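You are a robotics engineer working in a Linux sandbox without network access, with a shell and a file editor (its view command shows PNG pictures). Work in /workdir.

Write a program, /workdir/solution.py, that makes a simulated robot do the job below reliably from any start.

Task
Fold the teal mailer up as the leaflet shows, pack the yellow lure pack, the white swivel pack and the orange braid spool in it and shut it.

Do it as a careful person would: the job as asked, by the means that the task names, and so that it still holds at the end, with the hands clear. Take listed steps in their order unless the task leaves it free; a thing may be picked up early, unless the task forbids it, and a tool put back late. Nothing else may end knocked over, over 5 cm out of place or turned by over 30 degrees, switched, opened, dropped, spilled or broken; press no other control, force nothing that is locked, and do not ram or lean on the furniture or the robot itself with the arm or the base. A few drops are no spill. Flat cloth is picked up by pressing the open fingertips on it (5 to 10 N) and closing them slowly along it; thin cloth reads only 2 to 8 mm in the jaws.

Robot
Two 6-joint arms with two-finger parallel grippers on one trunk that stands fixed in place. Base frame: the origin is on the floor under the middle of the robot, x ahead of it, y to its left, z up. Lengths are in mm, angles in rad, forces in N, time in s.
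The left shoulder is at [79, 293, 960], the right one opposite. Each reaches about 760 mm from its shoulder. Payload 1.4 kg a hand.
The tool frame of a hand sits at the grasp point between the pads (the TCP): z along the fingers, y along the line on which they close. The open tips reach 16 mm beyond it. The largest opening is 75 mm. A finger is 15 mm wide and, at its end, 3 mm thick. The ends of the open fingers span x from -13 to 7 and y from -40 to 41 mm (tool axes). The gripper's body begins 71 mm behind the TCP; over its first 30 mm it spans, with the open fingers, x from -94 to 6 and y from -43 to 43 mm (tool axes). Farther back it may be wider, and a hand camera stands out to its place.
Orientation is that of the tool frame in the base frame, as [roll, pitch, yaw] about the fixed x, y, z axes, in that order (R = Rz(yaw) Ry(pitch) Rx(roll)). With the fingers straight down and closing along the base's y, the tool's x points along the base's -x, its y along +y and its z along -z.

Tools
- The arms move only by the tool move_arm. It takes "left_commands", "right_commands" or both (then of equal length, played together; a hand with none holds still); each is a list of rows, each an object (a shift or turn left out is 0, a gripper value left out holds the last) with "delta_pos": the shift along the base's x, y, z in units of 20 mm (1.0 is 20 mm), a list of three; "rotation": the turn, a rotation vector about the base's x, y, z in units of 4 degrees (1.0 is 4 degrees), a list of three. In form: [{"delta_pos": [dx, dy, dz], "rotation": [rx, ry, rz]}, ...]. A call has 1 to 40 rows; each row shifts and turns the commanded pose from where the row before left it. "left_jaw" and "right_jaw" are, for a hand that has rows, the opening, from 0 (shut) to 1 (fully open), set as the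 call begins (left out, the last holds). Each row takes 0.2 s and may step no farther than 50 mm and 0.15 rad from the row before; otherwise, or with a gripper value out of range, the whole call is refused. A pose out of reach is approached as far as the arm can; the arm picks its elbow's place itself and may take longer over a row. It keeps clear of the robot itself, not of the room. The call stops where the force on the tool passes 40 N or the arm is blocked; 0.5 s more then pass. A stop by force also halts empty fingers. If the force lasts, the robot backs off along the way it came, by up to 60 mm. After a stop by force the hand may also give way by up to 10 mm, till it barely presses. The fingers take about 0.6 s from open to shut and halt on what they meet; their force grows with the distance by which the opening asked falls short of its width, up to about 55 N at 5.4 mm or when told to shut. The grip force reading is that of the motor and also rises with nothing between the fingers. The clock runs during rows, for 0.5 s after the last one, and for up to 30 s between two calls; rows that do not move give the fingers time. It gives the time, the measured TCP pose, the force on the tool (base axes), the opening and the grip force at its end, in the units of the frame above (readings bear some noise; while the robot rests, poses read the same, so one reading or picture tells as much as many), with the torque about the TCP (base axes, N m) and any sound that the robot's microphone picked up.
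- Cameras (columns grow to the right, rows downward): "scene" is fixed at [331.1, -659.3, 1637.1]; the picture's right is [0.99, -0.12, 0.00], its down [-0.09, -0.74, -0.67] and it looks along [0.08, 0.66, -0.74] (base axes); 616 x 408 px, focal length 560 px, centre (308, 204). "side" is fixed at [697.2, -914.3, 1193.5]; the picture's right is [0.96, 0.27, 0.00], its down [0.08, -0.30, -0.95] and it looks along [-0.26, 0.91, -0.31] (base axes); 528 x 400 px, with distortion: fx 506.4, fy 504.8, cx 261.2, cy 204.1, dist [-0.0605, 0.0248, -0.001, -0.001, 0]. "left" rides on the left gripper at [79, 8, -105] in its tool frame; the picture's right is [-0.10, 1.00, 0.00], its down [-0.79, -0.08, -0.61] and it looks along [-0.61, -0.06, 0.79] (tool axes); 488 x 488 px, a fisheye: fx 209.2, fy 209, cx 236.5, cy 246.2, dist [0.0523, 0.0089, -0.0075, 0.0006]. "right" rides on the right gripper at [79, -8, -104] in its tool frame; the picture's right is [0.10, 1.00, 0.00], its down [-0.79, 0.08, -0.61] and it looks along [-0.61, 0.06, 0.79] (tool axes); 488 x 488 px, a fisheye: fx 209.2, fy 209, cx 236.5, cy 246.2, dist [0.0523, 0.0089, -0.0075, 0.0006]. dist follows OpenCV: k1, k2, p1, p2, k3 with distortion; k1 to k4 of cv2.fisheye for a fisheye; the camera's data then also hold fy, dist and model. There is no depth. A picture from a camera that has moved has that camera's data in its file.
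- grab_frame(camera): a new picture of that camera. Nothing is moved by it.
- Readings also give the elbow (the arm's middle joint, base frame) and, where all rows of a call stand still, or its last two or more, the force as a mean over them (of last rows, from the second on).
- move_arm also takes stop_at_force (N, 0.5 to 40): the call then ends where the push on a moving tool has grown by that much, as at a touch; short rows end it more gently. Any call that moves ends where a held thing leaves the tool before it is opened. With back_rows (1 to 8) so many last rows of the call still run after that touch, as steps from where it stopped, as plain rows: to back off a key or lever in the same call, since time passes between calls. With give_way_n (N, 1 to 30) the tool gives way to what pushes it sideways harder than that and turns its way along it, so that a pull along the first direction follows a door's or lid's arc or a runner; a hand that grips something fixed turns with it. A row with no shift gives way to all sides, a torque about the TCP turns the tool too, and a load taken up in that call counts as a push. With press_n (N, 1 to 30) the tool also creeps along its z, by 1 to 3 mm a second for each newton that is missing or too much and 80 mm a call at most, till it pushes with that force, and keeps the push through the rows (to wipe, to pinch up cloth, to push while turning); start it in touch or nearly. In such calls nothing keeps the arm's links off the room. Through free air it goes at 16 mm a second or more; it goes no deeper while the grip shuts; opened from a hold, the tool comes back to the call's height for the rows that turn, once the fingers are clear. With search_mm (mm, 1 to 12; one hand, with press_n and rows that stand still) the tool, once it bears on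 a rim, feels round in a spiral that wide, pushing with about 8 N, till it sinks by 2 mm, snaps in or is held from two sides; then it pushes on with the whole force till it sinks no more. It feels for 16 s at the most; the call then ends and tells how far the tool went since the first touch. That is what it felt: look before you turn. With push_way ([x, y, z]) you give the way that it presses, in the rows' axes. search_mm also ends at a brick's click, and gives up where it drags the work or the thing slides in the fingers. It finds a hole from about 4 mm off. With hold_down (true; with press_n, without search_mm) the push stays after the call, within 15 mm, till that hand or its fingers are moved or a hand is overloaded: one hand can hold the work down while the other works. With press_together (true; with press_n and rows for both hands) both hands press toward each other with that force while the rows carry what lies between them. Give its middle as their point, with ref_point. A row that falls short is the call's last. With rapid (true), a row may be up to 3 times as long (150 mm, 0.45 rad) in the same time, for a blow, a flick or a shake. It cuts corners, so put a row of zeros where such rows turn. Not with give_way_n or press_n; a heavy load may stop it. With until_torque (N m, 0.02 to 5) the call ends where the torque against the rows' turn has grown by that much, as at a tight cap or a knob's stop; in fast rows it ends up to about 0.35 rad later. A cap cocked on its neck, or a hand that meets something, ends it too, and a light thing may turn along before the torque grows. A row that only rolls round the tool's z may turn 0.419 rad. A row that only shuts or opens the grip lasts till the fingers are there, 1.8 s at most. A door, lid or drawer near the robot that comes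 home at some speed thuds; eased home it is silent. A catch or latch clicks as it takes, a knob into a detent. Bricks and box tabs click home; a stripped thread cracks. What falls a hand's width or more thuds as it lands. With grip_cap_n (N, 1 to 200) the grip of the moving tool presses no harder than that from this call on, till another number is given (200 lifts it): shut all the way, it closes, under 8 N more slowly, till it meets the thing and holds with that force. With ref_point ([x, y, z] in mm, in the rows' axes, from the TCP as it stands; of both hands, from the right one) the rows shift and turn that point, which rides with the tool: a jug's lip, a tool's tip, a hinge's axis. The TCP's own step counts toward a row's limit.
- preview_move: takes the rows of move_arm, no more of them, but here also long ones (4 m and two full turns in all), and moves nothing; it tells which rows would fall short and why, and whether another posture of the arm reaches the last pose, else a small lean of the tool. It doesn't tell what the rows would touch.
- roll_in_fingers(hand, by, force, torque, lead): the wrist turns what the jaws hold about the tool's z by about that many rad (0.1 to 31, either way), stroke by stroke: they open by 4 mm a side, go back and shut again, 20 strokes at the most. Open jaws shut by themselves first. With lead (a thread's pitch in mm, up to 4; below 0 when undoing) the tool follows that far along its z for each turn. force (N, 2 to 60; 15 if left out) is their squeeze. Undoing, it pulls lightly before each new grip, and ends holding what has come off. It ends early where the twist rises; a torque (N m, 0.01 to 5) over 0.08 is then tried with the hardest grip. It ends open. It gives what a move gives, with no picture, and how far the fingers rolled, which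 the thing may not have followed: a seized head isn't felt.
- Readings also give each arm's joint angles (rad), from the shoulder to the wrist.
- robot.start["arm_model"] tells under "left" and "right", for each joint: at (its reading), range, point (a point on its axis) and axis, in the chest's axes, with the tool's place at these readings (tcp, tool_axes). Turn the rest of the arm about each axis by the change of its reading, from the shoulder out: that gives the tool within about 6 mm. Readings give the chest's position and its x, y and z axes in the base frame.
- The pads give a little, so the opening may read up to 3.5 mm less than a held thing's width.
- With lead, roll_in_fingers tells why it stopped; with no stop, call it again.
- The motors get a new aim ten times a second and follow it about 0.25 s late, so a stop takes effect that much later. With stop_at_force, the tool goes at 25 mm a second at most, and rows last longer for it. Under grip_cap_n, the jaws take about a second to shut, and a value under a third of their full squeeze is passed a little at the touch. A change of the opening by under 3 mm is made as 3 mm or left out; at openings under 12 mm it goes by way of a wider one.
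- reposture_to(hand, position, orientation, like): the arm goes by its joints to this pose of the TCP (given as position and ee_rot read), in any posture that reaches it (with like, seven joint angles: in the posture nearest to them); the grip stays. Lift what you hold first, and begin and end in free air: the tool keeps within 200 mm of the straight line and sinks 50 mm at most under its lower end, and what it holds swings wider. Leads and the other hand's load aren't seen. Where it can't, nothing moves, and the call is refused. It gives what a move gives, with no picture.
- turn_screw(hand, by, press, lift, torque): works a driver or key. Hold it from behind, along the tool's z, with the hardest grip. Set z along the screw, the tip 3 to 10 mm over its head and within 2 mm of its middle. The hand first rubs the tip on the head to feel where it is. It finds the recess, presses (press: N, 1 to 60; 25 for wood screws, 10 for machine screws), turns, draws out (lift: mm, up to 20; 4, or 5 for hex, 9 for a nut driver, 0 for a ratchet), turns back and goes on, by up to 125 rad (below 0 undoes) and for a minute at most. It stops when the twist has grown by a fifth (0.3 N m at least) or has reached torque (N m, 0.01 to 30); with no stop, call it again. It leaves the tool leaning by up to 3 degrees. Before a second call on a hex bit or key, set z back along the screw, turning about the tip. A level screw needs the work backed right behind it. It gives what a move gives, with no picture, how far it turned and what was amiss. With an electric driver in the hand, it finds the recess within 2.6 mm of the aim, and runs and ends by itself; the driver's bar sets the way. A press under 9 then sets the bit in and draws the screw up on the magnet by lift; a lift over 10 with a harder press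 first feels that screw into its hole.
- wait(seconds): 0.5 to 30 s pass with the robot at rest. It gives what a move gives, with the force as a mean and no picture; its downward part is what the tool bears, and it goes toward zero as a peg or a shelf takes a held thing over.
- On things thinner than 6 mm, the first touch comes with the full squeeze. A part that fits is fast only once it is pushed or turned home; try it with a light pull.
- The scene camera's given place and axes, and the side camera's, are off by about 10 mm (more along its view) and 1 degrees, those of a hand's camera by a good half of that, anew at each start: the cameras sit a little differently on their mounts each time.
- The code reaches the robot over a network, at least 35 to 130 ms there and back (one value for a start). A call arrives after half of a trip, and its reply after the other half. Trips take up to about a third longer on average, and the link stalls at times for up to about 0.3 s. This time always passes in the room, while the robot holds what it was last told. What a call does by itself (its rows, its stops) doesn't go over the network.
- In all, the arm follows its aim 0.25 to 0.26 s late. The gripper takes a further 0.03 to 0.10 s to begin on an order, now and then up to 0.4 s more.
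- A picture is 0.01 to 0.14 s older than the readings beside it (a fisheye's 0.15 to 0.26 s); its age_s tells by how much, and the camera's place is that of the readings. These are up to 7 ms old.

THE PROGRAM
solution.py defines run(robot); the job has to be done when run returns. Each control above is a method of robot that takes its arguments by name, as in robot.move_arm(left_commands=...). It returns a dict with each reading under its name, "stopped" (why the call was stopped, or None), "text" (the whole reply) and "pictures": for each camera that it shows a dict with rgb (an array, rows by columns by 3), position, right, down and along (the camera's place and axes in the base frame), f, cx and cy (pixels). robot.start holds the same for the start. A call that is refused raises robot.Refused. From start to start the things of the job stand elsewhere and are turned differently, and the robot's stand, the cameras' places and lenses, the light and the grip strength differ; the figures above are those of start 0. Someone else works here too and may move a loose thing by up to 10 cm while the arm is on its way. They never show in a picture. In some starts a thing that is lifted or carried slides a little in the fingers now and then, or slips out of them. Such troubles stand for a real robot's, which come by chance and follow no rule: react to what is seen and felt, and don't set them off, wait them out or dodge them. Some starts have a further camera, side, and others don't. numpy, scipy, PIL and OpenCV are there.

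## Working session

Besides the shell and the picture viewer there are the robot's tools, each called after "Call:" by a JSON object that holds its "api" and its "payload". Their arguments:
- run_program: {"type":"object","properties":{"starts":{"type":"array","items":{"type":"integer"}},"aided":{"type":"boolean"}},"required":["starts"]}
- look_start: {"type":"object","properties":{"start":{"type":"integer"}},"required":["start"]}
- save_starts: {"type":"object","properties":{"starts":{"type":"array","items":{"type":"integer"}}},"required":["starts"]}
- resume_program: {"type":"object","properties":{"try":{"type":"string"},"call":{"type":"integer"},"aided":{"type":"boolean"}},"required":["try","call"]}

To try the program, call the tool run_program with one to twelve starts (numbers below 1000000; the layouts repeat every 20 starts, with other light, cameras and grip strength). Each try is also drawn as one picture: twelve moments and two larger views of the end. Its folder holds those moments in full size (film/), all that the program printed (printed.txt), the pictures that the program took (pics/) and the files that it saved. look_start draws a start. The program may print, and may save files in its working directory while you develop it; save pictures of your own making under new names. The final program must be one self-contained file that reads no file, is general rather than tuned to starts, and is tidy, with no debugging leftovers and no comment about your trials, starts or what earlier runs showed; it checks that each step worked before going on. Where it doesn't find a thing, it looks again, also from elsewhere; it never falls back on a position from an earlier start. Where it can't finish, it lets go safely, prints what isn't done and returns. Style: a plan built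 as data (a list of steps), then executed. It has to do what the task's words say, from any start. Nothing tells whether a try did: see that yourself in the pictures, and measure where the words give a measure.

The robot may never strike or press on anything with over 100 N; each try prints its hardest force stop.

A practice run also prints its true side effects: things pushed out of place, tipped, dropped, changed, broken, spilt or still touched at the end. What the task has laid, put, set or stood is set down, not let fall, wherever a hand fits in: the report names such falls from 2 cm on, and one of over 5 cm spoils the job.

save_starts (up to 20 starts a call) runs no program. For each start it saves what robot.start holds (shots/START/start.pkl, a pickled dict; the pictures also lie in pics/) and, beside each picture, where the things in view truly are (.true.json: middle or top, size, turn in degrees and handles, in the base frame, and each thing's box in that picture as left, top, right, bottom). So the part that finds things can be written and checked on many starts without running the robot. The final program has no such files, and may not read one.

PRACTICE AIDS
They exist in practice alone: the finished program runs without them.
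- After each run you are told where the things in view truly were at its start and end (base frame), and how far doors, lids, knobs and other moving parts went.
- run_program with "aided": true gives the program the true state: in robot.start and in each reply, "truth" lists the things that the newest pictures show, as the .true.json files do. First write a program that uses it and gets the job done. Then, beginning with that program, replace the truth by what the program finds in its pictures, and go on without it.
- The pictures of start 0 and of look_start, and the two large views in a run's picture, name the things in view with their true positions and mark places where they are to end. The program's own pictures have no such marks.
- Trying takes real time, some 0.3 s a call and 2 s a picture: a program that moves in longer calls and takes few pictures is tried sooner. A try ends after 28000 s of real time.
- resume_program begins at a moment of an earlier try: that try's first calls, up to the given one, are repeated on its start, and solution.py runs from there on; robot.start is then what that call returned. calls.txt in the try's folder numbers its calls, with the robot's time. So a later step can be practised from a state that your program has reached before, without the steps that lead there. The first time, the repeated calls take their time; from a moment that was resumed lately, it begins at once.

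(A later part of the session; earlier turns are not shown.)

```bash
cd /workdir && cat src/a_geom.py src/b_arm.py
```

```text
import cv2
import numpy as np
from scipy.ndimage import map_coordinates
from scipy.optimize import least_squares
from scipy.spatial.transform import Rotation
from scipy.stats import qmc

HANDS = ("left", "right")
X, Y, Z = np.eye(3)


class Trouble(Exception):
    """A step that did not work and cannot be mended."""


# ---------------------------------------------------------------- geometry

def unit(v):
    v = np.asarray(v, float)
    return v / np.linalg.norm(v)


def skew(v):
    return np.array([[0, -v[2], v[1]], [v[2], 0, -v[0]], [-v[1], v[0], 0]], float)


def rotation(vector):
    angle = np.linalg.norm(vector)
    if angle < 1e-12:
        return np.eye(3)
    k = skew(vector) / angle
    return np.eye(3) + np.sin(angle) * k + (1 - np.cos(angle)) * k @ k


def turn(axis, degrees):
    return rotation(np.asarray(axis, float) * np.radians(degrees))


def rotvec(matrix):
    return Rotation.from_matrix(matrix).as_rotvec()


def pose(axes=None, place=(0, 0, 0)):
    t = np.eye(4)
    if axes is not None:
        t[:3, :3] = axes
    t[:3, 3] = place
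    return t


def small_pose(six):
    return pose(rotation(six[3:]), six[:3])


def inverse(t):
    return pose(t[:3, :3].T, -t[:3, :3].T @ t[:3, 3])


def apply(t, points):
    return np.asarray(points, float) @ t[:3, :3].T + t[:3, 3]


def about(point, axes):
    """The motion that turns by these axes about a point."""
    point = np.asarray(point, float)
    return pose(axes, point - axes @ point)


def gap(a, b):
    """Shift and turn from pose a to pose b, in the base's axes."""
    return np.r_[b[:3, 3] - a[:3, 3], rotvec(b[:3, :3] @ a[:3, :3].T)]


def between(a, b, share):
    step = gap(a, b) * share
    return pose(rotation(step[3:]) @ a[:3, :3], a[:3, 3] + step[:3])


def aim(along, camera_side):
    """Tool axes with the fingers along one way and the camera toward another."""
    z = unit(along)
    x = unit(np.asarray(camera_side, float) - z * np.dot(camera_side, z))
    return np.c_[x, np.cross(z, x), z]


def heading(degrees):
    return turn(Z, degrees)[:, 0]


def yaw_of(t):
    return np.degrees(np.arctan2(t[1, 0], t[0, 0]))


def wrap(degrees):
    return (degrees + 180) % 360 - 180


# ---------------------------------------------------------------- pictures

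class View:
    """A picture with its lens and the place that it was taken from."""

    def __init__(self, name, data):
        self.name = name
        self.rgb = np.asarray(data["rgb"])
        self.focal = np.array([data["f"], data.get("fy", data["f"])])
        self.centre = np.array([data["cx"], data["cy"]]) - 0.5
        self.model = data.get("model")
        self.dist = np.asarray(data.get("dist", np.zeros(5)), float)
        u, _, v = np.linalg.svd(np.c_[data["right"], data["down"], data["along"]])
        self.given = pose(u @ v, data["position"])
        self.pose = self.given
        self.hands = {}
        colour = self.rgb.astype(np.float32)
        red, green, blue = cv2.split(colour)
        self.tealness = (green + blue - 2 * red) / (red + green + blue + 30)
        self.teal_level = green + blue - red

    def pixels(self, points):
        """Pixels of points given in the camera's own frame."""
        x, y, z = np.moveaxis(np.asarray(points, float), -1, 0)
        k = self.dist
        if self.model == "fisheye":
            r = np.hypot(x, y) + 1e-9
            t = np.minimum(np.arctan2(r, z), 1.75)
            s = t * (1 + t**2 * (k[0] + t**2 * (k[1] + t**2 * (k[2] + t**2 * k[3])))) / r
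            x, y = x * s, y * s
        else:
            z = np.maximum(z, 1e-3)
            x, y = x / z, y / z
            r2 = np.minimum(x * x + y * y, 1.5)
            g = 1 + r2 * (k[0] + r2 * (k[1] + r2 * k[4]))
            x, y = (x * g + 2 * k[2] * x * y + k[3] * (r2 + 2 * x * x),
                    y * g + k[2] * (r2 + 2 * y * y) + 2 * k[3] * x * y)
        return np.stack([x, y], -1) * self.focal + self.centre

    def project(self, points, camera=None):
        return self.pixels(apply(inverse(self.pose if camera is None else camera), points))

    def inside(self, px, margin=3):
        h, w = self.rgb.shape[:2]
        ok = (px >= margin).all(-1) & (px[..., 0] < w - 1 - margin) & (px[..., 1] < h - 1 - margin)
        if self.model == "fisheye":
            ok &= np.linalg.norm(px - self.centre, axis=-1) < 1.16 * self.focal[0] - margin
        return ok

    def from_above(self, image, low, high, height, cell):
        """The image laid onto a level plane, and where that plane is in view."""
        xs, ys = (np.arange(a, b, cell) for a, b in zip(low, high))
        grid = np.dstack([*np.meshgrid(xs, ys), np.full((len(ys), len(xs)), height)])
        px = self.project(grid).astype(np.float32)
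        return cv2.remap(image, px[..., 0], px[..., 1], cv2.INTER_LINEAR), self.inside(px)


def sample(image, px):
    return map_coordinates(image, [px[..., 1], px[..., 0]], order=1, mode="nearest")
from a_geom import *
# ---------------------------------------------------------------- arms

JOINTS = [0, 1, 3, 4, 5, 6]
TIP = np.array([0.0, 0.0, 15.3])        # middle of the fingers' end, tool frame
OPENING = 75.0
STIFFNESS = np.array([80, 80, 80, 10, 10, 10.0])        # N m / rad
FRICTION = np.array([6, 2, 12, 11, 13, 13.5]) * 1e-3    # rad that a joint trails its aim
FRICTION_PER_LOAD = np.array([0, 2.0, 0, 0, 0, 0]) * 1e-3
SAG = np.array([0, 0.7, 0.7, 3.7, 1.7, 0]) * 1e-3       # rad / N m, beyond the motors
HANG = np.array([0, 0, 0, 2.9, 2.0, 0]) * 1e-3          # rad of play that the load takes up
SLACK = np.array([2.7, 1.1, 0.2, 0.4, 1.5, 1.2]) * 1e-3  # rad of play that motion takes up
LINK_MASSES = (1.5, 1.0, 0.45, 0.4, 0.7)


class Arm:
    """Kinematics of one arm: as its motors read, and as it truly stands."""

    def __init__(self, name, start):
        model = start["arm_model"][name]
        chest = np.array(start["chest position"])
        self.name = name
        self.home = np.array(model["at"])[JOINTS]
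        self.limits = np.array(model["range"])[JOINTS]
        self.points = np.array(model["point"])[JOINTS] + chest
        self.axes = np.array([unit(model["axis"][j]) for j in JOINTS])
        self.skews = [skew(a) for a in self.axes]
        u, _, v = np.linalg.svd(np.array(model["tool_axes"]).T)
        self.tool = pose(u @ v, model["tcp"] + chest)
        self.lens = inverse(self.tool) @ View(name, start["pictures"][name]).given
        self.offsets = np.zeros(6)
        self.mount = np.eye(4)
        self.stand = np.eye(4)
        self.read(start)
        self.wanted = self.q.copy()
        self.lean = np.zeros(6)
        self.trim = np.zeros(6)
        self.bend = np.zeros(6)
        self.commanded = self.chain(self.home)[0]

    def read(self, reply):
        self.q = np.array(reply[self.name + "_joint angles"])[JOINTS]
        self.width = reply[self.name + "_gripper_width"]
        self.force = np.array(reply[self.name + "_ft_force"])
        read = Rotation.from_euler("xyz", reply[self.name + "_ee_rot"]).as_matrix()
        self.reading = pose(read, reply[self.name + "_position"])

    def chain(self, q):
        """The tool's pose and the joints' points and axes at these angles."""
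        r, t = np.eye(3), np.zeros(3)
        points, axes = np.empty((6, 3)), np.empty((6, 3))
        for j, (k, angle) in enumerate(zip(self.skews, q - self.home)):
            points[j], axes[j] = r @ self.points[j] + t, r @ self.axes[j]
            r = r @ (np.eye(3) + np.sin(angle) * k + (1 - np.cos(angle)) * k @ k)
            t = points[j] - r @ self.points[j]
        return pose(r, t) @ self.tool, points, axes

    def load(self, q):
        """Torque of the arm's own weight on each joint."""
        tool, p, axes = self.chain(q)
        centres = [(p[1] + p[2]) / 2, (p[2] + p[3]) / 2, (p[3] + p[4]) / 2, p[5],
                   apply(tool, [-44, 0, -95])]
        torque, moment, mass = np.zeros(6), np.zeros(3), 0.0
        for j in range(5, 0, -1):
            moment = moment + LINK_MASSES[j - 1] * centres[j - 1]
            mass += LINK_MASSES[j - 1]
            lever = (moment - mass * p[j]) * 9.81e-3
            torque[j] = axes[j, 1] * lever[0] - axes[j, 0] * lever[1]
        return torque

    def droop(self, q, lean=0.0):
        load = self.load(q)
        return SAG * load + HANG * np.tanh(load / 0.1) - SLACK * lean

    def tip(self, q=None):
        """True pose of the fingers' end."""
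        angles = self.q + self.droop(self.q, self.lean) - self.bend if q is None else q + self.droop(q)
        return self.stand @ self.chain(angles + self.offsets)[0] @ pose(place=TIP)

    def camera(self, tip):
        return tip @ pose(place=-TIP) @ self.lens @ self.mount

    def jacobian(self, q):
        tool, points, axes = self.chain(q)
        tip = tool @ pose(place=TIP)
        return tip, np.vstack([np.cross(axes, tip[:3, 3] - points).T, axes.T])

    def solve(self, target, seed=None, margin=0.05):
        """Motor angles that truly put the fingers' end at the target, or None."""
        scale = np.array([200, 200, 200, 1, 1, 1.0])
        low, high = (self.limits + self.offsets[:, None] + [margin, -margin]).T
        low[2] = max(low[2], 0.4)
        q = (self.wanted if seed is None else seed) + self.offsets
        target = inverse(self.stand) @ target
        for _ in range(40):
            tip, jac = self.jacobian(q)
            error, jac = gap(tip, target) / scale, jac / scale[:, None]
            if np.abs(error).max() < 2e-4:
                return q - self.offsets - self.droop(q - self.offsets)
            step = jac.T @ np.linalg.solve(jac @ jac.T + 1e-4 * np.eye(6), error)
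            q, before = np.clip(q + step * min(1, 0.5 / np.abs(step).max()), low, high), q
            if np.abs(q - before).max() < 1e-5:
                break
        return None

    def seed(self, target):
        """A plain elbow-up posture toward the target."""
        dx, dy = target[:2, 3] - self.points[0, :2]
        bearing = np.arctan2(dy, dx) * self.axes[0, 2]
        return np.array([bearing, 0.7, 1.4, 0.9, 1.57, 0.0])

    def reach(self, target, margin=0.05):
        for seed in (self.seed(target), self.wanted):
            q = self.solve(target, seed, margin)
            if q is not None:
                return q
        return None

    def order(self, q, push):
        """The pose to command so that the joints come to q and the tip pushes so."""
        self.lean = np.clip(self.lean + (q - self.wanted) / 1.5e-3, -1, 1)
        self.wanted = q
        drag = FRICTION + FRICTION_PER_LOAD * np.abs(self.load(q))
        torque = self.jacobian(q)[1][:3].T @ push / 1e3
        self.bend = SAG * torque
        aim_at = q + drag * self.lean + self.trim + torque / STIFFNESS + self.bend
        return self.chain(np.clip(aim_at, *(self.limits + [0.01, -0.01]).T))[0]


class Rig:
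    """Both arms and the cameras, in terms of where the fingers' ends truly are."""

    def __init__(self, robot):
        self.robot = robot
        self.arms = {h: Arm(h, robot.start) for h in HANDS}
        self.push = {h: np.zeros(3) for h in HANDS}
        self.fixed = {name: np.eye(4) for name in robot.start["pictures"] if name not in HANDS}

    def update(self, reply):
        for arm in self.arms.values():
            arm.read(reply)

    def wait(self, seconds):
        self.update(self.robot.wait(seconds=seconds))

    def aim(self, hand):
        """The pose that the fingers' end is meant to have."""
        return self.arms[hand].tip(self.arms[hand].wanted)

    def look(self, name):
        view = View(name, self.robot.grab_frame(camera=name)["pictures"][name])
        view.hands = {h: (arm.tip(), arm.width) for h, arm in self.arms.items()}
        if name in HANDS:
            arm = self.arms[name]
            view.pose = arm.camera(arm.tip())
            view.joints = arm.q + arm.droop(arm.q, arm.lean)
        else:
            view.pose = self.fixed[name] @ view.given
        return view

    def play(self, paths, jaws=None, **options):
        """Send one row for each joint waypoint; False if the call ended early."""
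        count = max(len(p) for p in paths.values())
        steps = {h: [] for h in paths}
        for i in range(count):
            goals = {h: self.arms[h].order(p[min(i, len(p) - 1)], self.push[h])
                     for h, p in paths.items()}
            gaps = {h: gap(self.arms[h].commanded, goals[h]) for h in paths}
            parts = max(int(max(np.linalg.norm(g[:3]) / 48, np.linalg.norm(g[3:]) / 0.145)) + 1
                        for g in gaps.values())
            for h in paths:
                steps[h] += [gaps[h] / parts] * parts
                self.arms[h].commanded = goals[h]
        total = len(next(iter(steps.values())))
        for first in range(0, total, 40):
            call = dict(options)
            for h in paths:
                call[h + "_commands"] = [
                    {"delta_pos": (s[:3] / 20).tolist(), "rotation": (s[3:] / np.radians(4)).tolist()}
                    for s in steps[h][first:first + 40]]
            for h, width in (jaws or {}).items():
                call[h + "_jaw"] = float(np.clip(width / OPENING, 0, 1))
            reply = self.robot.move_arm(**call)
            self.update(reply)
            if reply["stopped"] or "out of reach" in reply["text"]:
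                self.resync(paths, reply)
                return False
        return True

    def resync(self, hands, reply):
        print("The arm was stopped:", reply["stopped"] or [x for x in reply["text"].split("\n") if "out of reach" in x])
        for h in hands:
            arm = self.arms[h]
            arm.commanded, arm.wanted = arm.reading, arm.q.copy()
            arm.lean, arm.bend, self.push[h] = np.zeros(6), np.zeros(6), np.zeros(3)

    def line(self, hand, targets, step=8.0, swing=0.06):
        """Joint waypoints along straight lines through the targets."""
        arm = self.arms[hand]
        q, path = arm.wanted, []
        here = arm.tip(q)
        for target in targets:
            g = gap(here, target)
            count = int(max(np.linalg.norm(g[:3]) / step, np.linalg.norm(g[3:]) / swing)) + 1
            for i in range(1, count + 1):
                q = arm.solve(between(here, target, i / count), q, 0.02)
                if q is None:
                    raise Trouble(f"the {hand} hand cannot reach {target[:3, 3].round()}")
                path.append(q)
            here = target
        return path

    def slide(self, hand, *targets, step=8.0, swing=0.06, jaw=None, **options):
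        jaws = None if jaw is None else {hand: jaw}
        return self.play({hand: self.line(hand, targets, step, swing)}, jaws, **options)

    def swing(self, hand, q, step=35.0):
        """Joint waypoints on a straight line in joint space."""
        arm = self.arms[hand]
        far = np.linalg.norm(gap(arm.tip(arm.wanted), arm.tip(q))[:3])
        count = int(max(far / step, np.linalg.norm(q - arm.wanted) / 0.12)) + 2
        return list(np.linspace(arm.wanted, q, count + 1)[1:])

    def travel(self, goals, jaws=None):
        """Move through free air, by the joints."""
        paths = {}
        for h, goal in goals.items():
            q = self.arms[h].reach(goal)
            if q is None:
                raise Trouble(f"the {h} hand cannot reach {goal[:3, 3].round()}")
            paths[h] = self.swing(h, q)
        return self.play(paths, jaws)

    def hold(self, *hands, rows=1, jaws=None, **options):
        return self.play({h: [self.arms[h].wanted] * rows for h in hands}, jaws, **options)

    def miss(self, hand):
        """How far the fingers' end is from where it is wanted."""
        arm = self.arms[hand]
        return gap(arm.tip(arm.wanted + arm.bend), arm.tip(arm.q))[:3]

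    def settle(self, hand, within=0.8, tries=5):
        """In free air, nudge the joints until they stand where they are wanted."""
        arm = self.arms[hand]
        for _ in range(tries):
            error = arm.wanted - arm.q
            if np.linalg.norm(self.miss(hand)) < within and np.abs(error).max() < 0.01:
                break
            lever = np.linalg.norm(arm.jacobian(arm.q)[1][:3], axis=0)
            off = np.abs(error) * lever > within / 2
            behind = off & (error * arm.lean > 0.5 * np.abs(error))
            arm.trim = np.clip(arm.trim + np.where(behind, error, 0), -0.012, 0.012)
            past = off & ~behind
            arm.trim = np.where(past, 0.5 * arm.trim, arm.trim)
            arm.lean = np.where(past, 0.85 * np.sign(error), arm.lean)
            self.hold(hand)
        return self.miss(hand)

    def insist(self, hand, way, most, within=0.7, tries=8):
        """Push harder along a way, up to a force, until the fingers' end is as far as wanted."""
        arm = self.arms[hand]
        levers = arm.jacobian(arm.q)[1][:3].T @ way
        stiffness = 1e3 / (levers**2 / STIFFNESS).sum()
        for _ in range(tries):
            short, spare = -self.miss(hand) @ way, most - self.push[hand] @ way
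            if short < within or spare < 0.05:
                break
            self.push[hand] = self.push[hand] + way * min(stiffness * short + 0.15, spare)
            self.hold(hand)
        return -self.miss(hand) @ way
```

```bash
cd /workdir && cat src/g_moves.py src/h_steps.py
```

```text
from d_calib import *
# ---------------------------------------------------------------- moves

SIGN = {"left": 1, "right": -1}
OTHER = {"left": "right", "right": "left"}


def finger(place, azimuth, elevation, camera):
    """Fingers' end at a place, the hand lying toward the azimuth at that elevation."""
    e = np.radians(elevation)
    return pose(aim(-np.cos(e) * heading(azimuth) - np.sin(e) * Z, camera), place)


def above(target, height):
    return pose(place=height * Z) @ target


def behind(target, distance):
    return target @ pose(place=-distance * Z)


def station(x, y, yaw=0.0):
    return pose(turn(Z, yaw), (x, y, TABLE + CARD / 2))


def crease_frame(outward, distance, along=0.0):
    """Frame on a crease of the flat blank: x toward the flap, y along the crease."""
    return pose(turn(Z, outward)) @ pose(place=(distance, along, 0))


def on_flap(angle, radius, off):
    """A point off the outer face of a flap that stands at this angle, in its crease's frame."""
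    return turn(-Y, angle) @ [radius, 0, -off]


def arc(*marks, step=12):
    """Marks that begin with an angle, with more filled in between them."""
    path = [marks[0]]
    for a, b in zip(marks, marks[1:]):
        path += list(np.linspace(a, b, int(abs(b[0] - a[0]) / step) + 2)[1:])
    return path


def press(rig, hand, target, force):
    """Set the fingers down at the target and bear on it."""
    rig.slide(hand, above(target, 5), step=15)
    rig.slide(hand, target)
    rig.push[hand] = -force * Z
    rig.hold(hand, rows=2)


def let_up(rig, hand, height):
    rig.push[hand] = np.zeros(3)
    rig.slide(hand, above(rig.aim(hand), height), step=12)


def scoop(rig, hand, start, end):
    """Slide the shut fingers just over the table, under a flap's raised edge."""
    rig.slide(hand, above(start, 6), step=15)
    rig.slide(hand, start)
    rig.settle(hand)
    rig.slide(hand, end, step=5)


def sweep(rig, hand, crease, path, camera, azimuth=0, force=0.0, most=0.0):
    """Push a flap round its crease along (angle, radius, hand's elevation) marks, with
    just the force that it takes; returns that force."""
    for angle, radius, elevation in path:
        way = crease[:3, :3] @ turn(-Y, angle) @ Z
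        rig.push[hand] = way * force
        rig.slide(hand, crease @ finger(on_flap(angle, radius, 3.5), azimuth, elevation, camera), step=6)
        short = rig.insist(hand, way, most, within=2.0, tries=3)
        force = max(rig.push[hand] @ way + 0.2 * min(short, 0), 0)
    return force
from g_moves import *
# ---------------------------------------------------------------- steps: the flat blank

TURNING = station(345, 185)
RAISING = station(378, 162, 105)
STATIONS = {"left": station(420, 130), "right": station(420, 205)}      # by the hand that works
PACKING = station(405, 95)


def upright(rig, place):
    """The left hand pointing down at a place, leaning as far as its reach needs."""
    away = np.r_[place[:2] - rig.arms["left"].points[0, :2], 0]
    lean = np.radians(np.clip((np.linalg.norm(away) - 400) * 0.2, 0, 35))
    away = unit(away)
    return pose(aim(away * np.sin(lean) - Z * np.cos(lean), -away), place + 5.5 * np.sin(lean) * Z)


def drag_blank(job, shift):
    rig, start = job.rig, job.box[:3, 3] + CARD / 2 * Z
    rig.travel({"left": upright(rig, start + 40 * Z)}, {"left": 0})
    press(rig, "left", upright(rig, start), 6)
    rig.push["left"] = 3 * unit(shift) - 6 * Z
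    rig.slide("left", upright(rig, start + shift), step=5)
    rig.push["left"] = -6 * Z
    rig.hold("left")
    let_up(rig, "left", 40)


def spin_blank(job, by):
    """Turn the blank by pushing on the end of a lid wing."""
    rig, side = job.rig, np.sign(by)
    pivot = apply(job.box, (-70, 0, 0))

    def at(angle, v, height=0):
        return upright(rig, apply(about(pivot, turn(Z, angle)) @ job.box, (175, -side * v, height - CARD / 2)))

    rig.travel({"left": at(0, 145, 40)}, {"left": 0})
    press(rig, "left", at(0, 145), 3)
    for angle in np.linspace(0, by, int(abs(by) / 15) + 2):
        rig.push["left"] = 1.5 * side * turn(Z, angle) @ job.box[:3, 1] - 3 * Z
        rig.slide("left", at(angle, 134), step=5)
    rig.push["left"] = np.zeros(3)
    rig.slide("left", at(by, 140, 40))


def lay_out_blank(job):
    """Bring the blank to where one hand can get behind the lid and the other before it."""
    for _ in range(12):
        job.survey_blank()
        left = wrap(yaw_of(RAISING) - yaw_of(job.box))
        shift = (TURNING if left > 75 else RAISING)[:3, 3] - job.box[:3, 3]
        if np.linalg.norm(shift) > (12 if abs(left) < 6 else 25):
            drag_blank(job, 1.25 * shift)
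        elif abs(left) >= 6:
            spin_blank(job, min(left, 55))
        else:
            return


def start_flap(job, crease, length, force, grip, camera):
    """Give a flat flap its first bend: one finger stands behind the crease, the other
    squeezes the flap's edge and tips it up."""
    rig, arm = job.rig, job.rig.arms["left"]

    def straddle(tilt, width):
        lean = turn(-Y, tilt)
        foot = np.array([length + 4 - OPENING, 0, CARD / 2])
        return job.box @ crease @ pose(lean @ aim(-Z, camera), foot + lean @ [width / 2, 0, 0])

    rig.travel({"left": above(straddle(-2.3, OPENING), 60)}, {"left": OPENING})
    job.glance("left")
    rig.slide("left", above(straddle(-2.3, OPENING), 8))
    rig.settle("left")
    press(rig, "left", straddle(-2.3, OPENING), force)
    rig.hold("left", rows=14, jaws={"left": 0}, grip_cap_n=grip)
    for tilt in (0, 3, 6, 10, 15, 20, 25):
        rig.slide("left", straddle(tilt, arm.width))
        if arm.width < length - 10:
            break
    else:
        rig.wait(10)
    rig.hold("left", rows=2, jaws={"left": OPENING}, grip_cap_n=200)
    let_up(rig, "left", 60)


def start_front_wall(job):
    start_flap(job, crease_frame(180, FRONT, -25), WALL, 24, 10, -Y)
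    job.observe("left", "front edge")


def start_tuck(job):
    start_flap(job, crease_frame(0, FRONT + WALL + LID), 51.5, 22, 9, Y)
    job.observe("left", "tuck edge")


# ---------------------------------------------------------------- steps: walls and ears

def raise_back_wall(job):
    """Lift the lid from its end until the back wall stands, then fold that far past upright."""
    rig = job.rig
    rig.travel({"left": job.box @ finger((290, 0, 60), 0, 35, Y)}, {"left": 0})
    rig.travel({"right": job.box @ finger((-25, 0, 65), 170, 38, Y)}, {"right": 0})
    job.glance("right")
    press(rig, "right", job.box @ finger((-25, 0, 3.5), 170, 38, Y), 18)
    job.glance("left")
    crease = job.box @ crease_frame(0, FRONT)
    scoop(rig, "left", *(job.box @ finger((u, 0, 2.5), 0, 35, Y) for u in (280, 245)))
    lift = ((3, 170, 35), (5, 148, 35), (20, 144, 33), (42, 140, 28), (50, 105, 28))
    sweep(rig, "left", crease, [*lift, *arc((60, 72, 28), (90, 70, 35), (125, 70, 45))], Y, 0, 1, 6)
    rig.wait(4)
    sweep(rig, "left", crease, ((90, 70, 35), (50, 65, 28), (52, 48, 28)), Y)
    job.glance("right")
    crease = job.box @ crease_frame(0, FRONT)
    force = sweep(rig, "left", crease, arc((75, 48, 30), (140, 48, 55)), Y, 0, 1, 10)
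    force = sweep(rig, "left", crease, arc((144, 48, 57), (157, 48, 58), step=4), Y, 0, force, 20)
    rig.wait(20)
    rig.log('held', force)
    sweep(rig, "left", crease, ((120, 48, 45), (90, 48, 35), (60, 60, 30)), Y)
    let_up(rig, "right", 70)
    rig.slide("right", job.box @ finger((-130, 25, 80), 175, 38, Y), step=20)
    job.glance("right")


def raise_front_wall(job):
    rig = job.rig
    rig.slide("left", job.box @ finger((130, 30, 160), 0, 45, Y), step=25)
    rig.travel({"left": job.box @ finger((110, 55, 250), 0, 80, Y)})
    rig.travel({"left": job.box @ finger((-25, 25, 245), 90, 90, Y)})
    rig.slide("left", job.box @ finger((-25, 25, 40), 90, 90, Y), step=20)
    job.glance("left")
    rig.slide("left", job.box @ finger((20, 25, 10), 90, 90, Y))
    press(rig, "left", job.box @ finger((20, 25, 1.5), 90, 90, Y), 22)
    job.glance("right")
    crease = job.box @ crease_frame(180, FRONT, -25)
    scoop(rig, "right", *(crease @ finger((r, 0, 2.5), -5, 38, -Y) for r in (72, 48)))
    sweep(rig, "right", crease, arc((15, 48, 36), (45, 48, 33), (90, 48, 35), (143, 44, 42)), -Y, -5, 2, 10)
    rig.insist("right", unit(rig.push["right"]), 12)
    rig.wait(15)
    sweep(rig, "right", crease, ((120, 44, 38), (90, 44, 35), (60, 60, 35)), -Y, -5)
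    let_up(rig, "right", 60)
    job.glance("right")
    rig.travel({"right": PARK["right"]})
    let_up(rig, "left", 30)
    rig.slide("left", *(job.box @ finger(p, 90, 90, Y) for p in ((-5, 25, 75), (-45, 25, 100))), step=12)


def take_hold(job, hand, along=55, lean=28):
    """Pinch the front wall from above, the hand leaning to its own side."""
    rig, side, tilt = job.rig, SIGN[hand], np.radians(lean)
    axes = aim(np.cos(tilt) * X - side * np.sin(tilt) * Y, side * Y)
    grip = panel_poses({"front": 89})["front"] @ pose(axes, (-FRONT - 33, side * along, 0))
    rig.travel({hand: above(job.box @ grip, 70)}, {hand: 36})
    job.glance(hand)
    rig.slide(hand, above(job.box @ grip, 32))
    rig.settle(hand, 1.5)
    rig.slide(hand, job.box @ grip)
    rig.hold(hand, rows=3, jaws={hand: 0})
    job.holder = hand


def carry(job, goal):
    """Slide the pinched mailer over the table."""
    rig, hand = job.rig, job.holder
    grip = inverse(job.box) @ rig.aim(hand)
    rig.push[hand] = -1.5 * Z
    rig.slide(hand, *(between(job.box, goal, k) @ grip for k in np.linspace(0, 1, 7)[1:]), step=10)
    job.box = goal


def let_go(job):
    rig, hand = job.rig, job.holder
    if hand is not None:
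        rig.push[hand] = np.zeros(3)
        rig.hold(hand)
        rig.hold(hand, rows=2, jaws={hand: 25})
        let_up(rig, hand, 70)
        rig.travel({hand: PARK[hand]})
        job.holder = None


def turn_to_front(job):
    take_hold(job, "left", 30, 0)
    carry(job, STATIONS["left"])
    let_go(job)
    job.observe("left", "side")


def hold_for(job, hand, goal):
    """Have the other hand hold the mailer down at a station, and look at it."""
    rig, holder = job.rig, OTHER[hand]
    if job.holder == hand:
        rig.travel({holder: PARK[holder]})
        carry(job, goal)
        let_go(job)
    if job.holder is None:
        rig.travel({hand: PARK[hand]})
        take_hold(job, holder)
    if np.linalg.norm(gap(job.box, goal) * [1, 1, 1, 200, 200, 200]) > 14:
        rig.travel({hand: PARK[hand]})
        carry(job, goal)
    rig.push[holder] = -12 * Z
    rig.hold(holder, rows=2)
    job.observe(hand, "side")


def swing_in(job, hand, flap, height, radius, elevation, goal):
    """Push an ear or a wing round its upright crease, well past square."""
    rig, side = job.rig, SIGN[hand]
    parent, (_, hinge), _, _ = PANELS[flap]
    frame = job.box @ panel_poses(job.angles)[parent]
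    axes = (job.box @ finger((0, 0, 0), side * 113, elevation, heading(side * 203)))[:3, :3]
    outside = pose(place=job.box[:3, :3] @ (0, side * 75, 25))
    start = min(job.angles[flap], 20) - 20

    def touch(angle):
        out, _, up = on_flap(angle, radius, 5)
        return pose(axes, apply(frame, (height, hinge + side * out, up)))

    rig.travel({hand: outside @ touch(start)}, {hand: 0})
    rig.slide(hand, touch(start), step=12)
    for angle in (*np.arange(start + 20, goal - 12, 25), goal):
        way = frame[:3, :3] @ turn(side * X, angle) @ Z
        rig.push[hand] = 1.5 * way
        rig.slide(hand, touch(angle - 15), touch(angle), step=6)
        if 'wing' in flap: rig.log(round(angle), hands=[hand])
    rig.insist(hand, way, 4)
    rig.wait(10)
    rig.log('held', hands=[hand])
    rig.push[hand] = np.zeros(3)
    rig.slide(hand, touch(110), touch(80), touch(55), outside @ touch(20))
    job.observe(hand, "side")


def fold_ear(job, hand, wall):
    hold_for(job, hand, STATIONS[hand])
    swing_in(job, hand, f"{hand} {wall} ear", (FRONT + 20) * (1 if wall == "back" else -1), 38, 33, 130)


# ---------------------------------------------------------------- steps: the double side walls

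def nudge_back_wall(job, hand):
    """Push the back wall upright from behind, so that its ear fits under the rim."""
    rig, side = job.rig, SIGN[hand]

    def touch(angle, along):
        place = apply(crease_frame(0, FRONT), on_flap(angle, 36, 7) + (0, side * along, 0))
        return job.box @ finger(place, side * 90, 26, -X)

    rig.travel({hand: above(touch(58, 150), 20)}, {hand: 0})
    rig.slide(hand, touch(58, 100), touch(58, 80), step=12)
    rig.slide(hand, touch(91, 80), step=4)
    rig.insist(hand, -job.box[:3, 0], 6)
    rig.log('nudge', hands=[hand])
    rig.push[hand] = np.zeros(3)
    rig.slide(hand, touch(68, 80), above(touch(68, 150), 20))


def roll_side(job, hand):
    """Raise a side, roll it over the ears and squeeze it home between the fingers."""
    rig, side, holder = job.rig, SIGN[hand], OTHER[hand]
    hold_for(job, hand, STATIONS[hand])
    if job.angles["back"] < 86 and not job.locked:
        nudge_back_wall(job, hand)

    def at(x, z, lean, slant, width, swing=0):
        """The hand with its inner fingertip x outside the side's crease and z over it."""
        axes = turn(Z, side * swing) @ turn(Y, lean)
        return crease @ pose(axes @ turn(-side * X, slant) @ aim(-Z, side * Y), [x, 0, z] + axes[:, 0] * width / 2)

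    def move(angle, radius, centre, force, *hand_pose):
        x, _, z = on_flap(angle, radius, 0) + centre
        rig.push[hand] = crease[:3, :3] @ turn(-Y, angle) @ Z * force
        rig.slide(hand, at(x, z, *hand_pose), step=6, jaw=hand_pose[2])

    crease = job.box @ crease_frame(side * 90, SIDE)
    rig.travel({hand: at(150, 50, 52, 0, 0, 15)}, {hand: 0})
    grip = rig.aim(holder)
    rig.push[holder] = np.zeros(3)
    rig.slide(holder, above(about(grip[:3, 3], turn(side * job.box[:3, 0], 3.5)) @ grip, 9))
    scoop(rig, hand, at(135, 4, 52, 0, 0, 15), at(106, 4, 52, 0, 0, 15))
    rig.slide(holder, grip)
    rig.push[holder] = -12 * Z
    rig.hold(holder, rows=2)
    rig.log('under', hands=[hand])
    for angle, slant, width, swing in ((15, 0, 0, 15), (35, 5, 0, 10), (55, 12, 0, 5), (70, 18, 30, 0),
                                       (85, 22, 58, 0), (100, 27, 58, 0)):
        move(angle, 101, (0, 0, 0), 1.2, 53, slant, width, swing)
    job.glance(hand)
    crease = job.box @ crease_frame(side * 90, SIDE)
    for angle, lean in ((127, 50), (147, 42), (162, 35), (177, 26)):
        move(angle, 44, (-3, 0, WALL), 1.8, lean, 35, 58)
    rig.log('over', hands=[hand])
    rig.push[hand] = -2.5 * Z
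    rig.slide(hand, *(at(-48, z, lean, 35, 54) for z, lean in ((48, 17), (36, 9), (22, 3), (9, 0))), step=5, jaw=54)
    rig.insist(hand, -Z, 8, within=1.5)
    rig.log('down', hands=[hand])
    for width in (42, 30, 20, 0):
        rig.hold(hand, rows=2, jaws={hand: width})
        rig.slide(hand, at(2 - max(width, 10), 9, 0, 35, max(width, 10)), step=4)
    rig.log('shut', hands=[hand])
    rig.push[hand] = np.zeros(3)
    rig.hold(hand, rows=2, jaws={hand: 30})
    let_up(rig, hand, 72)
    rig.hold(hand, rows=3, jaws={hand: 0})
    rim = job.box @ pose(turn(-Y, 35) @ aim(-Z, -X), (0, side * EAR, WALL + 5))
    rig.slide(hand, above(rim, 14))
    rig.settle(hand)
    press(rig, hand, rim, 8)
    rig.push[hand] = -18 * Z
    rig.hold(hand, rows=3)
    rig.log('rim', hands=[hand])
    let_up(rig, hand, 25)
    rig.slide(hand, pose(place=job.box[:3, :3] @ (-20, side * 70, 30)) @ rig.aim(hand), step=20)
    job.locked = True
    job.observe(hand, "side")
```

```bash
cd /workdir && cat src/c_blank.py src/d_calib.py dev/devlib.py
```

```text
from b_arm import *
# ---------------------------------------------------------------- the mailer
# Mailer frame: origin in the middle of the floor panel, at the card's mid-plane;
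# u toward the lid, v to the left, z up. Outlines are those of the flat blank.

CARD = 2.9
FRONT, SIDE, WALL = 54.0, 93.2, 58.0
EAR, WING, LID = 89.8, 82.0, 104.0


def mirrored(half):
    return half + [(u, -v) for u, v in half[::-1]]


def make_panels():
    """name: (parent, point on the crease, crease axis, outline)"""
    top, lid_end = FRONT + WALL, FRONT + WALL + LID
    panels = {
        "floor": (None, None, None, mirrored([(-FRONT, SIDE), (FRONT, SIDE)])),
        "front": ("floor", (-FRONT, 0), Y, mirrored(
            [(-102, 0.1), (-105, 7.5), (-top, 10.5), (-top, EAR), (-FRONT, EAR)])),
        "back": ("floor", (FRONT, 0), -Y, mirrored([(FRONT, EAR), (top, EAR)])),
        "lid": ("back", (top, 0), -Y, mirrored([(top, WING), (lid_end, WING)])),
        "tuck": ("lid", (lid_end, 0), -Y, mirrored(
            [(lid_end, 77), (252, 77), (263, 72), (267.5, 61)])),
    }
    ear = [(57, EAR), (57.5, 137), (60, 140), (94.5, 140), (108, 116), (109.5, EAR)]
    sides = {
        "front ear": ("front", EAR, [(-u, v) for u, v in ear]),
        "back ear": ("back", EAR, ear),
        "outer": ("floor", SIDE, [(-55.3, SIDE), (-55.3, 151.3), (55.3, 151.3), (55.3, SIDE)]),
        "rim": ("outer", 151.3, [(-51, 151.3), (-50.8, 158), (50.8, 158), (51, 151.3)]),
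        "inner": ("rim", 158, [(-50.8, 158), (-48.7, 214.5), (48.7, 214.5), (50.8, 158)]),
        "wing": ("lid", WING, [(114, WING), (115, 90), (119, 99), (126, 108), (134, 116),
                               (145, 123.5), (158, 130.7), (192, 130.7), (208.7, WING)]),
    }
    for side, sign in (("left", 1), ("right", -1)):
        for name, (parent, v, outline) in sides.items():
            parent = f"{side} {parent}" if parent in sides else parent
            panels[f"{side} {name}"] = (parent, (0, sign * v), sign * X,
                                        [(a, sign * b) for a, b in outline])
    return panels


PANELS = make_panels()
SLOTS = [[(a * 17, b * 84.5), (a * 40, b * 84.5), (a * 40, b * 89.3), (a * 17, b * 89.3)]
         for a in (1, -1) for b in (1, -1)]


def panel_poses(angles):
    """Where each panel lies in the mailer's frame, given the creases' angles in degrees."""
    poses = {}
    for name, (parent, point, axis, _) in PANELS.items():
        poses[name] = np.eye(4) if parent is None else poses[parent] @ about(
            (*point, 0), turn(axis, angles.get(name, 0.0)))
    return poses


def blank_mask(cell, size, yaw=0.0):
    """The flat blank as a square image about its origin."""
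    mask = np.zeros((size, size), np.uint8)
    for *_, outline in PANELS.values():
        corners = np.array(outline) @ turn(Z, yaw)[:2, :2].T / cell + size // 2
        cv2.fillPoly(mask, [np.round(corners * 16).astype(np.int32)], 1, shift=4)
    return mask


def blank_edges():
    """Points along the flat blank's outline and their outward normals."""
    mask = blank_mask(0.5, 1200)
    points, normals = [], []
    for *_, outline in PANELS.values():
        corners = np.array(outline, float)
        for a, b in zip(corners, np.roll(corners, -1, 0)):
            length = np.linalg.norm(b - a)
            along = (b - a) / length
            for p in a + np.arange(3, length - 2, 4)[:, None] * along:
                for n in (along[::-1] * [1, -1], along[::-1] * [-1, 1]):
                    col, row = np.round((p + np.arange(2, 10)[:, None] * n) / 0.5 + 600).astype(int).T
                    on_tab = abs(p[1]) > 210 and 17 < abs(p[0]) < 41
                    if not mask[row, col].any() and not on_tab:
                        points.append([*p, CARD / 2])
                        normals.append([*n, 0])
    return np.array(points), np.array(normals)


BLANK_POINTS, BLANK_NORMALS = blank_edges()
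TABLE = 740.0                           # nominal height of the table top
TABLE_AREA = (100, -350), (800, 600)


def find_blank(view):
    """Rough pose of the flat blank and the share of it that was seen."""
    cell, size = 5.0, 113
    low, high = np.subtract(TABLE_AREA[0], 280), np.add(TABLE_AREA[1], 280)
    teal, seen = view.from_above(view.tealness, low, high, TABLE + CARD, cell)
    votes = np.where(teal > 0.22, 1.0, np.where(teal < -0.12, -1.0, 0.0)).astype(np.float32) * seen
    best = (0.0, None)
    for yaw in range(-180, 180, 4):
        mask = blank_mask(cell, size, yaw)
        kernel = 2.0 * mask - cv2.dilate(mask, np.ones((7, 7), np.uint8))
        scores = cv2.matchTemplate(votes, kernel.astype(np.float32), cv2.TM_CCORR)
        _, score, _, at = cv2.minMaxLoc(scores)
        if score / mask.sum() > best[0]:
            place = low + (np.array(at) + size // 2) * cell
            best = score / mask.sum(), pose(turn(Z, yaw), [*place, TABLE + CARD / 2])
    return best[1], best[0]


def edge_normals(view, camera, points, outward):
    """Pixels of outline points, and the outline's outward direction there."""
    px = view.project(points, camera)
    along = view.project(points + np.cross(Z, outward), camera) - px
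    normal = along[:, ::-1] * [1, -1] / (np.linalg.norm(along, axis=1, keepdims=True) + 1e-9)
    sign = np.sign(((view.project(points + outward, camera) - px) * normal).sum(1))
    return px, normal * sign[:, None]


def fit_blank(view, camera, reaches=(24, 12, 6, 3, 2)):
    """The camera's pose in the flat blank's frame, from the outline; None if it is not found."""
    for reach in reaches:
        px, normal = edge_normals(view, camera, BLANK_POINTS, BLANK_NORMALS)
        shifts = np.arange(-reach, reach + 0.01, 0.25 if reach < 5 else 1.0)
        line = px[:, None] + normal[:, None] * shifts[:, None]
        out = normal[:, None]
        rise = sample(view.teal_level, line - out) - sample(view.teal_level, line + out)
        rise *= (sample(view.tealness, line - 2 * out) > 0.15) & view.inside(line)
        rise *= sample(view.tealness, line + 2.5 * out) < -0.08
        ok = rise.max(1) > 25
        if ok.sum() < 90:
            return None
        peak = np.maximum(rise[ok] - 0.7 * rise[ok].max(1, keepdims=True), 0)
        peak *= np.abs(shifts - shifts[rise[ok].argmax(1)][:, None]) < 2
        found = px[ok] + normal[ok] * ((peak * shifts).sum(1) / peak.sum(1))[:, None]

        def misses(x):
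            moved = view.project(BLANK_POINTS[ok], camera @ small_pose(x))
            return ((moved - found) * normal[ok]).sum(1)

        fit = least_squares(misses, np.zeros(6), loss="cauchy", f_scale=max(0.4, reach / 6),
                            x_scale=[1, 1, 1, 0.01, 0.01, 0.01])
        camera = camera @ small_pose(fit.x)
    good = np.abs(fit.fun) < 0.8
    return camera if good.sum() > 90 and good.mean() > 0.75 else None


def finger_tips(views):
    """Pixels of the two open fingertips, from pictures with changing backgrounds."""
    stack = np.array([v.rgb for v in views], np.float32)
    colour = stack.max(-1) - stack.min(-1)
    ground = np.sort(colour + 0.5 * stack.mean(-1), axis=0)[len(views) // 2:].mean(0)
    tips = []
    for guess in views[0].project(apply(views[0].hands[views[0].name][0], TIP_MARKS)):
        x0, y0 = np.round(guess).astype(int) - [22, 22]
        patch = cv2.resize(ground[y0:y0 + 56, x0:x0 + 45], None, fx=4, fy=4, interpolation=cv2.INTER_CUBIC)
        dark = patch < (np.percentile(patch, 3) + np.percentile(patch, 60)) / 2
        count, labels, stats, _ = cv2.connectedComponentsWithStats(dark.astype(np.uint8))
        rows, cols = np.nonzero(labels == 1 + stats[1:, cv2.CC_STAT_AREA].argmax())
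        end = rows < rows.min() + 12
        tips.append((np.array([cols[end].mean(), rows[end].mean()]) - 1.5) / 4 + [x0, y0])
    return np.array(tips)


TIP_MARKS = np.array([[6.5, -38.5, -3.6], [6.5, 38.5, -3.6]])
from c_blank import *
# ---------------------------------------------------------------- calibration

PARK = {"left": pose(aim(-Z, -X), (290, 430, 930)), "right": pose(aim(-Z, -X), (290, -330, 930))}
OVERVIEWS = [pose(aim(-Z, -X), p) for p in ((390, 150, 900), (350, 0, 900), (350, 300, 900))]
SURVEY_PICTURES = 16
# How far joint zeros, the camera's mount and the arm's stand are apt to be off.
ARM_SPREAD = np.array([0.01] * 3 + [0.03, 0.03, 0.08] + [7] * 3 + [0.008] * 3 + [4] * 3 + [0.01] * 3)
POSE_NOISE = np.array([0.5] * 3 + [0.0018] * 3)
HAND_CORNERS = np.array([[0, 40, 0], [0, -40, 0], [-110, 60, -80], [-110, -60, -80], [95, 0, -120]])


def survey_postures(arm, blank, view):
    """Postures over the blank that see it well and together pin down every unknown."""
    low, high = np.array([[-50, -130, 80, -50, -45, -100], [130, 150, 130, 15, 45, 100]], float)
    if arm.name == "right":
        low[1], high[1] = -200, 40
    found = []
    for *shift, outward, sideways, roll in low + (high - low) * qmc.Halton(6, scramble=False).random(300):
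        place = blank[:3, 3] + shift
        dx, dy = place[:2] - arm.points[0, :2]
        target = pose(turn(Z, np.degrees(np.arctan2(dy, dx))) @ turn(Y, outward) @ turn(X, sideways)
                      @ turn(Z, roll) @ aim(-Z, -X), place)
        px = view.project(apply(blank, BLANK_POINTS), arm.camera(target))
        corners = apply(target, HAND_CORNERS)
        if ((view.inside(px) & (px[:, 1] < 270)).mean() < 0.6 or corners[:, 2].min() < TABLE + 55
                or corners[:, 0].min() < 210 or corners[:, 0].max() > 610):
            continue
        q = arm.solve(target, arm.seed(target), 0.15)
        if q is not None and q[2] < 2.2:
            tip, jac = arm.jacobian(q)
            rigid = np.block([[np.eye(3), -skew(tip[:3, 3] - arm.points[0])], [np.zeros((3, 3)), np.eye(3)]])
            rows = np.hstack([jac, np.kron(np.eye(2), tip[:3, :3]), rigid]) * ARM_SPREAD / POSE_NOISE[:, None]
            found.append((q, rows.T @ rows))
    known, chosen = np.eye(len(ARM_SPREAD)), []
    for _ in range(min(SURVEY_PICTURES, len(found))):
        q, gain = found.pop(int(np.argmax([np.linalg.slogdet(known + g)[1] for _, g in found])))
        known += gain
        chosen.append(q)
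    tour = [arm.wanted]
    while chosen:
        tour.append(chosen.pop(int(np.argmin([np.linalg.norm(q - tour[-1]) for q in chosen]))))
    return tour[1:]


def survey(rig, hand, blank):
    """Pictures of the flat blank from postures that exercise every joint."""
    arm, views = rig.arms[hand], []
    for q in survey_postures(arm, blank, rig.look(hand)):
        path = rig.swing(hand, q)
        if min(apply(arm.tip(w), HAND_CORNERS)[:, 2].min() for w in path) > TABLE + 45:
            if rig.play({hand: path + [q] * 2}, {hand: OPENING}):
                views.append(rig.look(hand))
    rig.travel({hand: PARK[hand]})
    return views


def sight_blank(view):
    rough, share = find_blank(view)
    return fit_blank(view, inverse(rough) @ view.pose) if share > 0.3 else None


def solve_calibration(rig, views, blank):
    """Learn the arms' unknowns; returns the blank's pose and each picture's miss in mm."""
    sights = {h: [(v, sight_blank(v)) for v in views[h]] for h in HANDS}
    sights = {h: [(v.joints, camera) for v, camera in s if camera is not None] for h, s in sights.items()}
    if min(len(s) for s in sights.values()) < 8:
        return blank, None
    tips = {h: finger_tips(views[h]) for h in HANDS}

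    def pose_misses(hand, x, frame):
        arm = rig.arms[hand]
        arm.offsets, arm.mount = x[:6], small_pose(x[6:12])
        arm.stand = pose(place=x[12:15]) @ about(arm.points[0], rotation(x[15:]))
        back = inverse(arm.camera(np.eye(4)))
        return np.array([gap(arm.stand @ arm.chain(q + arm.offsets)[0] @ pose(place=TIP), frame @ camera @ back)
                         for q, camera in sights[hand]])

    def unpack(x):
        frame = pose(place=[x[36], x[37], 0]) @ blank @ pose(turn(Z, x[38]))
        return frame, {h: pose_misses(h, x[18 * i:18 * i + 18], frame) for i, h in enumerate(HANDS)}

    def misses(scaled):
        found = unpack(scaled * spread)[1]
        parts = [scaled]
        for h, arm in rig.arms.items():
            parts.append((found[h] / POSE_NOISE * weights[h][:, None]).ravel())
            parts.append((views[h][0].project(TIP_MARKS, arm.camera(np.eye(4))) - tips[h]).ravel() / 0.3)
        return np.concatenate(parts)

    spread = np.r_[ARM_SPREAD, ARM_SPREAD, 50, 50, 10]
    scaled = np.zeros(len(spread))
    weights = {h: np.ones(len(sights[h])) for h in HANDS}
    for _ in range(6):
        now = misses(scaled)
        slopes = np.array([(misses(scaled + 1e-4 * e) - now) / 1e-4 for e in np.eye(len(scaled))])
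        scaled = scaled - np.linalg.lstsq(slopes.T, now, rcond=None)[0]
        frame, found = unpack(scaled * spread)
        weights = {h: 1 / np.sqrt(1 + ((f / POSE_NOISE) ** 2).mean(1) / 6) for h, f in found.items()}
    return frame, {h: np.linalg.norm(f[:, :3], axis=1) for h, f in found.items()}


def calibrate(rig):
    """Find the blank and use it as a target to learn how arms and cameras truly stand."""
    rig.travel({"right": PARK["right"]}, {"right": OPENING})
    for overview in OVERVIEWS * 2:
        rig.travel({"left": overview}, {"left": OPENING})
        blank, share = find_blank(rig.look("left"))
        if share < 0.5:
            continue
        views = {h: survey(rig, h, blank) for h in HANDS}
        blank, errors = solve_calibration(rig, views, blank)
        print(blank[:3, 3].round(1), round(yaw_of(blank), 2), errors and {h: (len(e), e.mean().round(2), e.max().round(2)) for h, e in errors.items()})
        rig.survey_views = views
        if errors and all(np.sort(e)[-2] < 2.0 for e in errors.values()):
            for name in rig.fixed:
                view = rig.look(name)
                camera = sight_blank(view)
                if camera is not None:
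                    rig.fixed[name] = blank @ camera @ inverse(view.given)
            return blank
    raise Trouble("the flat mailer was not found")
import sys, pickle, os, glob
sys.path.insert(0,'/workdir/src')
from h_steps import *
np.set_printoptions(precision=1,suppress=True,linewidth=200)
class Spy:
    "counts calls, keeps the last truth"
    def __init__(s,robot,n=0): s._r=robot; s.n=n; s.start=robot.start; s.Refused=robot.Refused; s.truth={}; s.fresh=[]; s._t(robot.start)
    def _t(s,r):
        s.fresh=[t['name'].replace('teal mailer ','') for t in r.get('truth',[])]
        for t in r.get('truth',[]): s.truth[t['name'].replace('teal mailer ','')]=t
    def __getattr__(s,k):
        if k.startswith('_'): raise AttributeError(k)
        def f(**kw):
            s.n+=1; r=getattr(s._r,k)(**kw); s._t(r); s.last=r
            for l in r.get('text','').split('\n'):
                if any(w in l.lower() for w in('sound','click','heard','thud','microphone')): print('SOUND',s.n,r.get('heard'))
            return r
        return f
def save(rig,name,**extra):
    rob=rig.robot; rig.robot=None; sv=rig.__dict__.pop('survey_views',None)
    pickle.dump((rig,rob.n,extra),open(f'ck_{name}.pkl','wb')); rig.robot=rob
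    print('CHECKPOINT',name,'call',rob.n)
def restore(robot,run,name):
    rig,n,extra=pickle.load(open(glob.glob(f'/workdir/runs/{run:03d}_*/ck_{name}.pkl')[0],'rb'))
    for a in rig.arms.values(): a.__dict__.setdefault('bend',np.zeros(6))
    rig.robot=Spy(robot,n); return rig,extra
SHORT={'front wall':'F','back wall':'B','lid':'lid','tuck flap':'tuck'}
def short(n): return SHORT.get(n) or ''.join(w[0] for w in n.split()).upper()
def changed(r,n):
    d=r.__dict__.setdefault('shown',{}); v=r.truth[n]['now']
    if abs(v-d.get(n,0))>1.2: d[n]=v; return True
def angles(rig):
    r=rig.robot; m=r.truth.get('teal mailer')
    return f"box {m['centre'][0]:.0f},{m['centre'][1]:.0f},{m['centre'][2]-741:.0f} {m['yaw']+90:.0f} "+(f"t{m['tilt']} " if m.get('tilt') else '')+' '.join(f"{short(n)}={r.truth[n]['now']:.0f}" for n in sorted(r.fresh) if 'now' in r.truth[n] and changed(r,n))
def keep(view,name):
    pickle.dump({k:v for k,v in view.__dict__.items() if k not in('tealness','teal_level')},open(name+'.view','wb'))
def loadview(path):
    d=pickle.load(open(path,'rb')); v=View.__new__(View); v.__dict__.update(d)
    red,green,blue=cv2.split(v.rgb.astype(np.float32)); v.tealness=(green+blue-2*red)/(red+green+blue+30); v.teal_level=green+blue-red
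    return v

LONG={'front':'front wall','back':'back wall','lid':'lid','tuck':'tuck flap'}
for _s in HANDS:
    for _a,_b in (('front ear','front ear'),('back ear','back ear'),('outer','outer wall'),('rim','wall top'),('inner','inner wall'),('wing','lid wing')): LONG[f'{_s} {_a}']=f'{_s} {_b}'
def true_box(rig):
    m=rig.robot.truth['teal mailer']; return pose(turn(Z,m['yaw']+90),[*m['centre'][:2],741.5])
def true_angles(rig): return {k:rig.robot.truth[v]['now'] for k,v in LONG.items() if v in rig.robot.truth}

def _log(rig,*a,hands=None):
    if not getattr(rig,'verbose',True): return
    B=true_box(rig); out=[]
    for h in ('left',) if hands is None else hands:
        A=rig.arms[h]; out.append(f"{h[0]} {i3(apply(inverse(B),A.tip()[:3,3]))} m {i3(B[:3,:3].T@rig.miss(h))} w{A.width:.0f} f {i3(B[:3,:3].T@A.force)}")
    print(*a,*out,angles(rig))
Rig.log=_log
def i3(v): return ','.join(str(int(round(x))) for x in v)
import traceback
_play=Rig.play
def _logged(rig,paths,jaws=None,**o):
    st=[f"{f.name}:{f.lineno}" for f in traceback.extract_stack()[:-1] if f.name not in('slide','hold','<module>') and ('workdir' in f.filename or 'solution' in f.filename)]
    if 'teal mailer' in getattr(rig.robot,'truth',{}):
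        rec=dict(n=rig.robot.n,where=' '.join(st[-3:]),paths={h:[rig.arms[h].wanted]+list(p) for h,p in paths.items()},q={h:a.q for h,a in rig.arms.items()},
             w={h:(jaws or {}).get(h,a.width) for h,a in rig.arms.items()},B=true_box(rig),A={**getattr(rig,'known',{}),**true_angles(rig)})
        rig.known=rec['A']
        if not os.path.exists('arms.pkl'): pickle.dump(rig.arms,open('arms.pkl','wb'))
        pickle.dump(rec,open('paths.pkl','ab'))
    return _play(rig,paths,jaws,**o)
Rig.play=_logged

def lookout(c,t):
    ax=aim(np.subtract(t,c),-Z); return pose(ax,c-ax@[79,0,-120])
class TrueJob:
    def __init__(s,rig): s.rig=rig; s.box=None; s.angles={n:0. for n in PANELS if n!='floor'}; s.holder=None; s.locked=False
    def glance(s,hand,tag='glance'):
        rig=s.rig; v=rig.look(hand); prior=(s.box,dict(s.angles)); s.box=true_box(rig); s.angles.update(true_angles(rig))
        v.truth=dict(box=s.box,angles=dict(s.angles),fresh=list(rig.robot.fresh),all=dict(rig.robot.truth),prior=prior,tag=tag,holder=s.holder,where=[f.name for f in traceback.extract_stack()[-4:-1]],
                     arms={h:(a.q.copy(),a.width) for h,a in rig.arms.items()})
        keep(v,f'v{rig.robot.n:04d}'); rig.log(tag,hands=[]); return v
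    def survey_blank(s):
        s.rig.travel({'left':OVERVIEWS[0]},{'left':OPENING}); s.glance('left','blank')
    def observe(s,hand,how):
        f=np.array([1,SIGN[hand],1])
        if how=='side': s.rig.travel({hand:s.box@lookout((-120,205,205)*f,(0,55,45)*f)})
        s.glance(hand,how)
def savejob(job,name):
    d={k:v for k,v in job.__dict__.items() if k!='rig'}; save(job.rig,name,**d,truth_=job.rig.robot.truth)
def loadjob(robot,run,name,cls=None):
    rig,ex=restore(robot,run,name); rig.robot.truth={**ex.pop('truth_',{}),**rig.robot.truth}; job=(cls or TrueJob)(rig); job.__dict__.update(ex); return job
```

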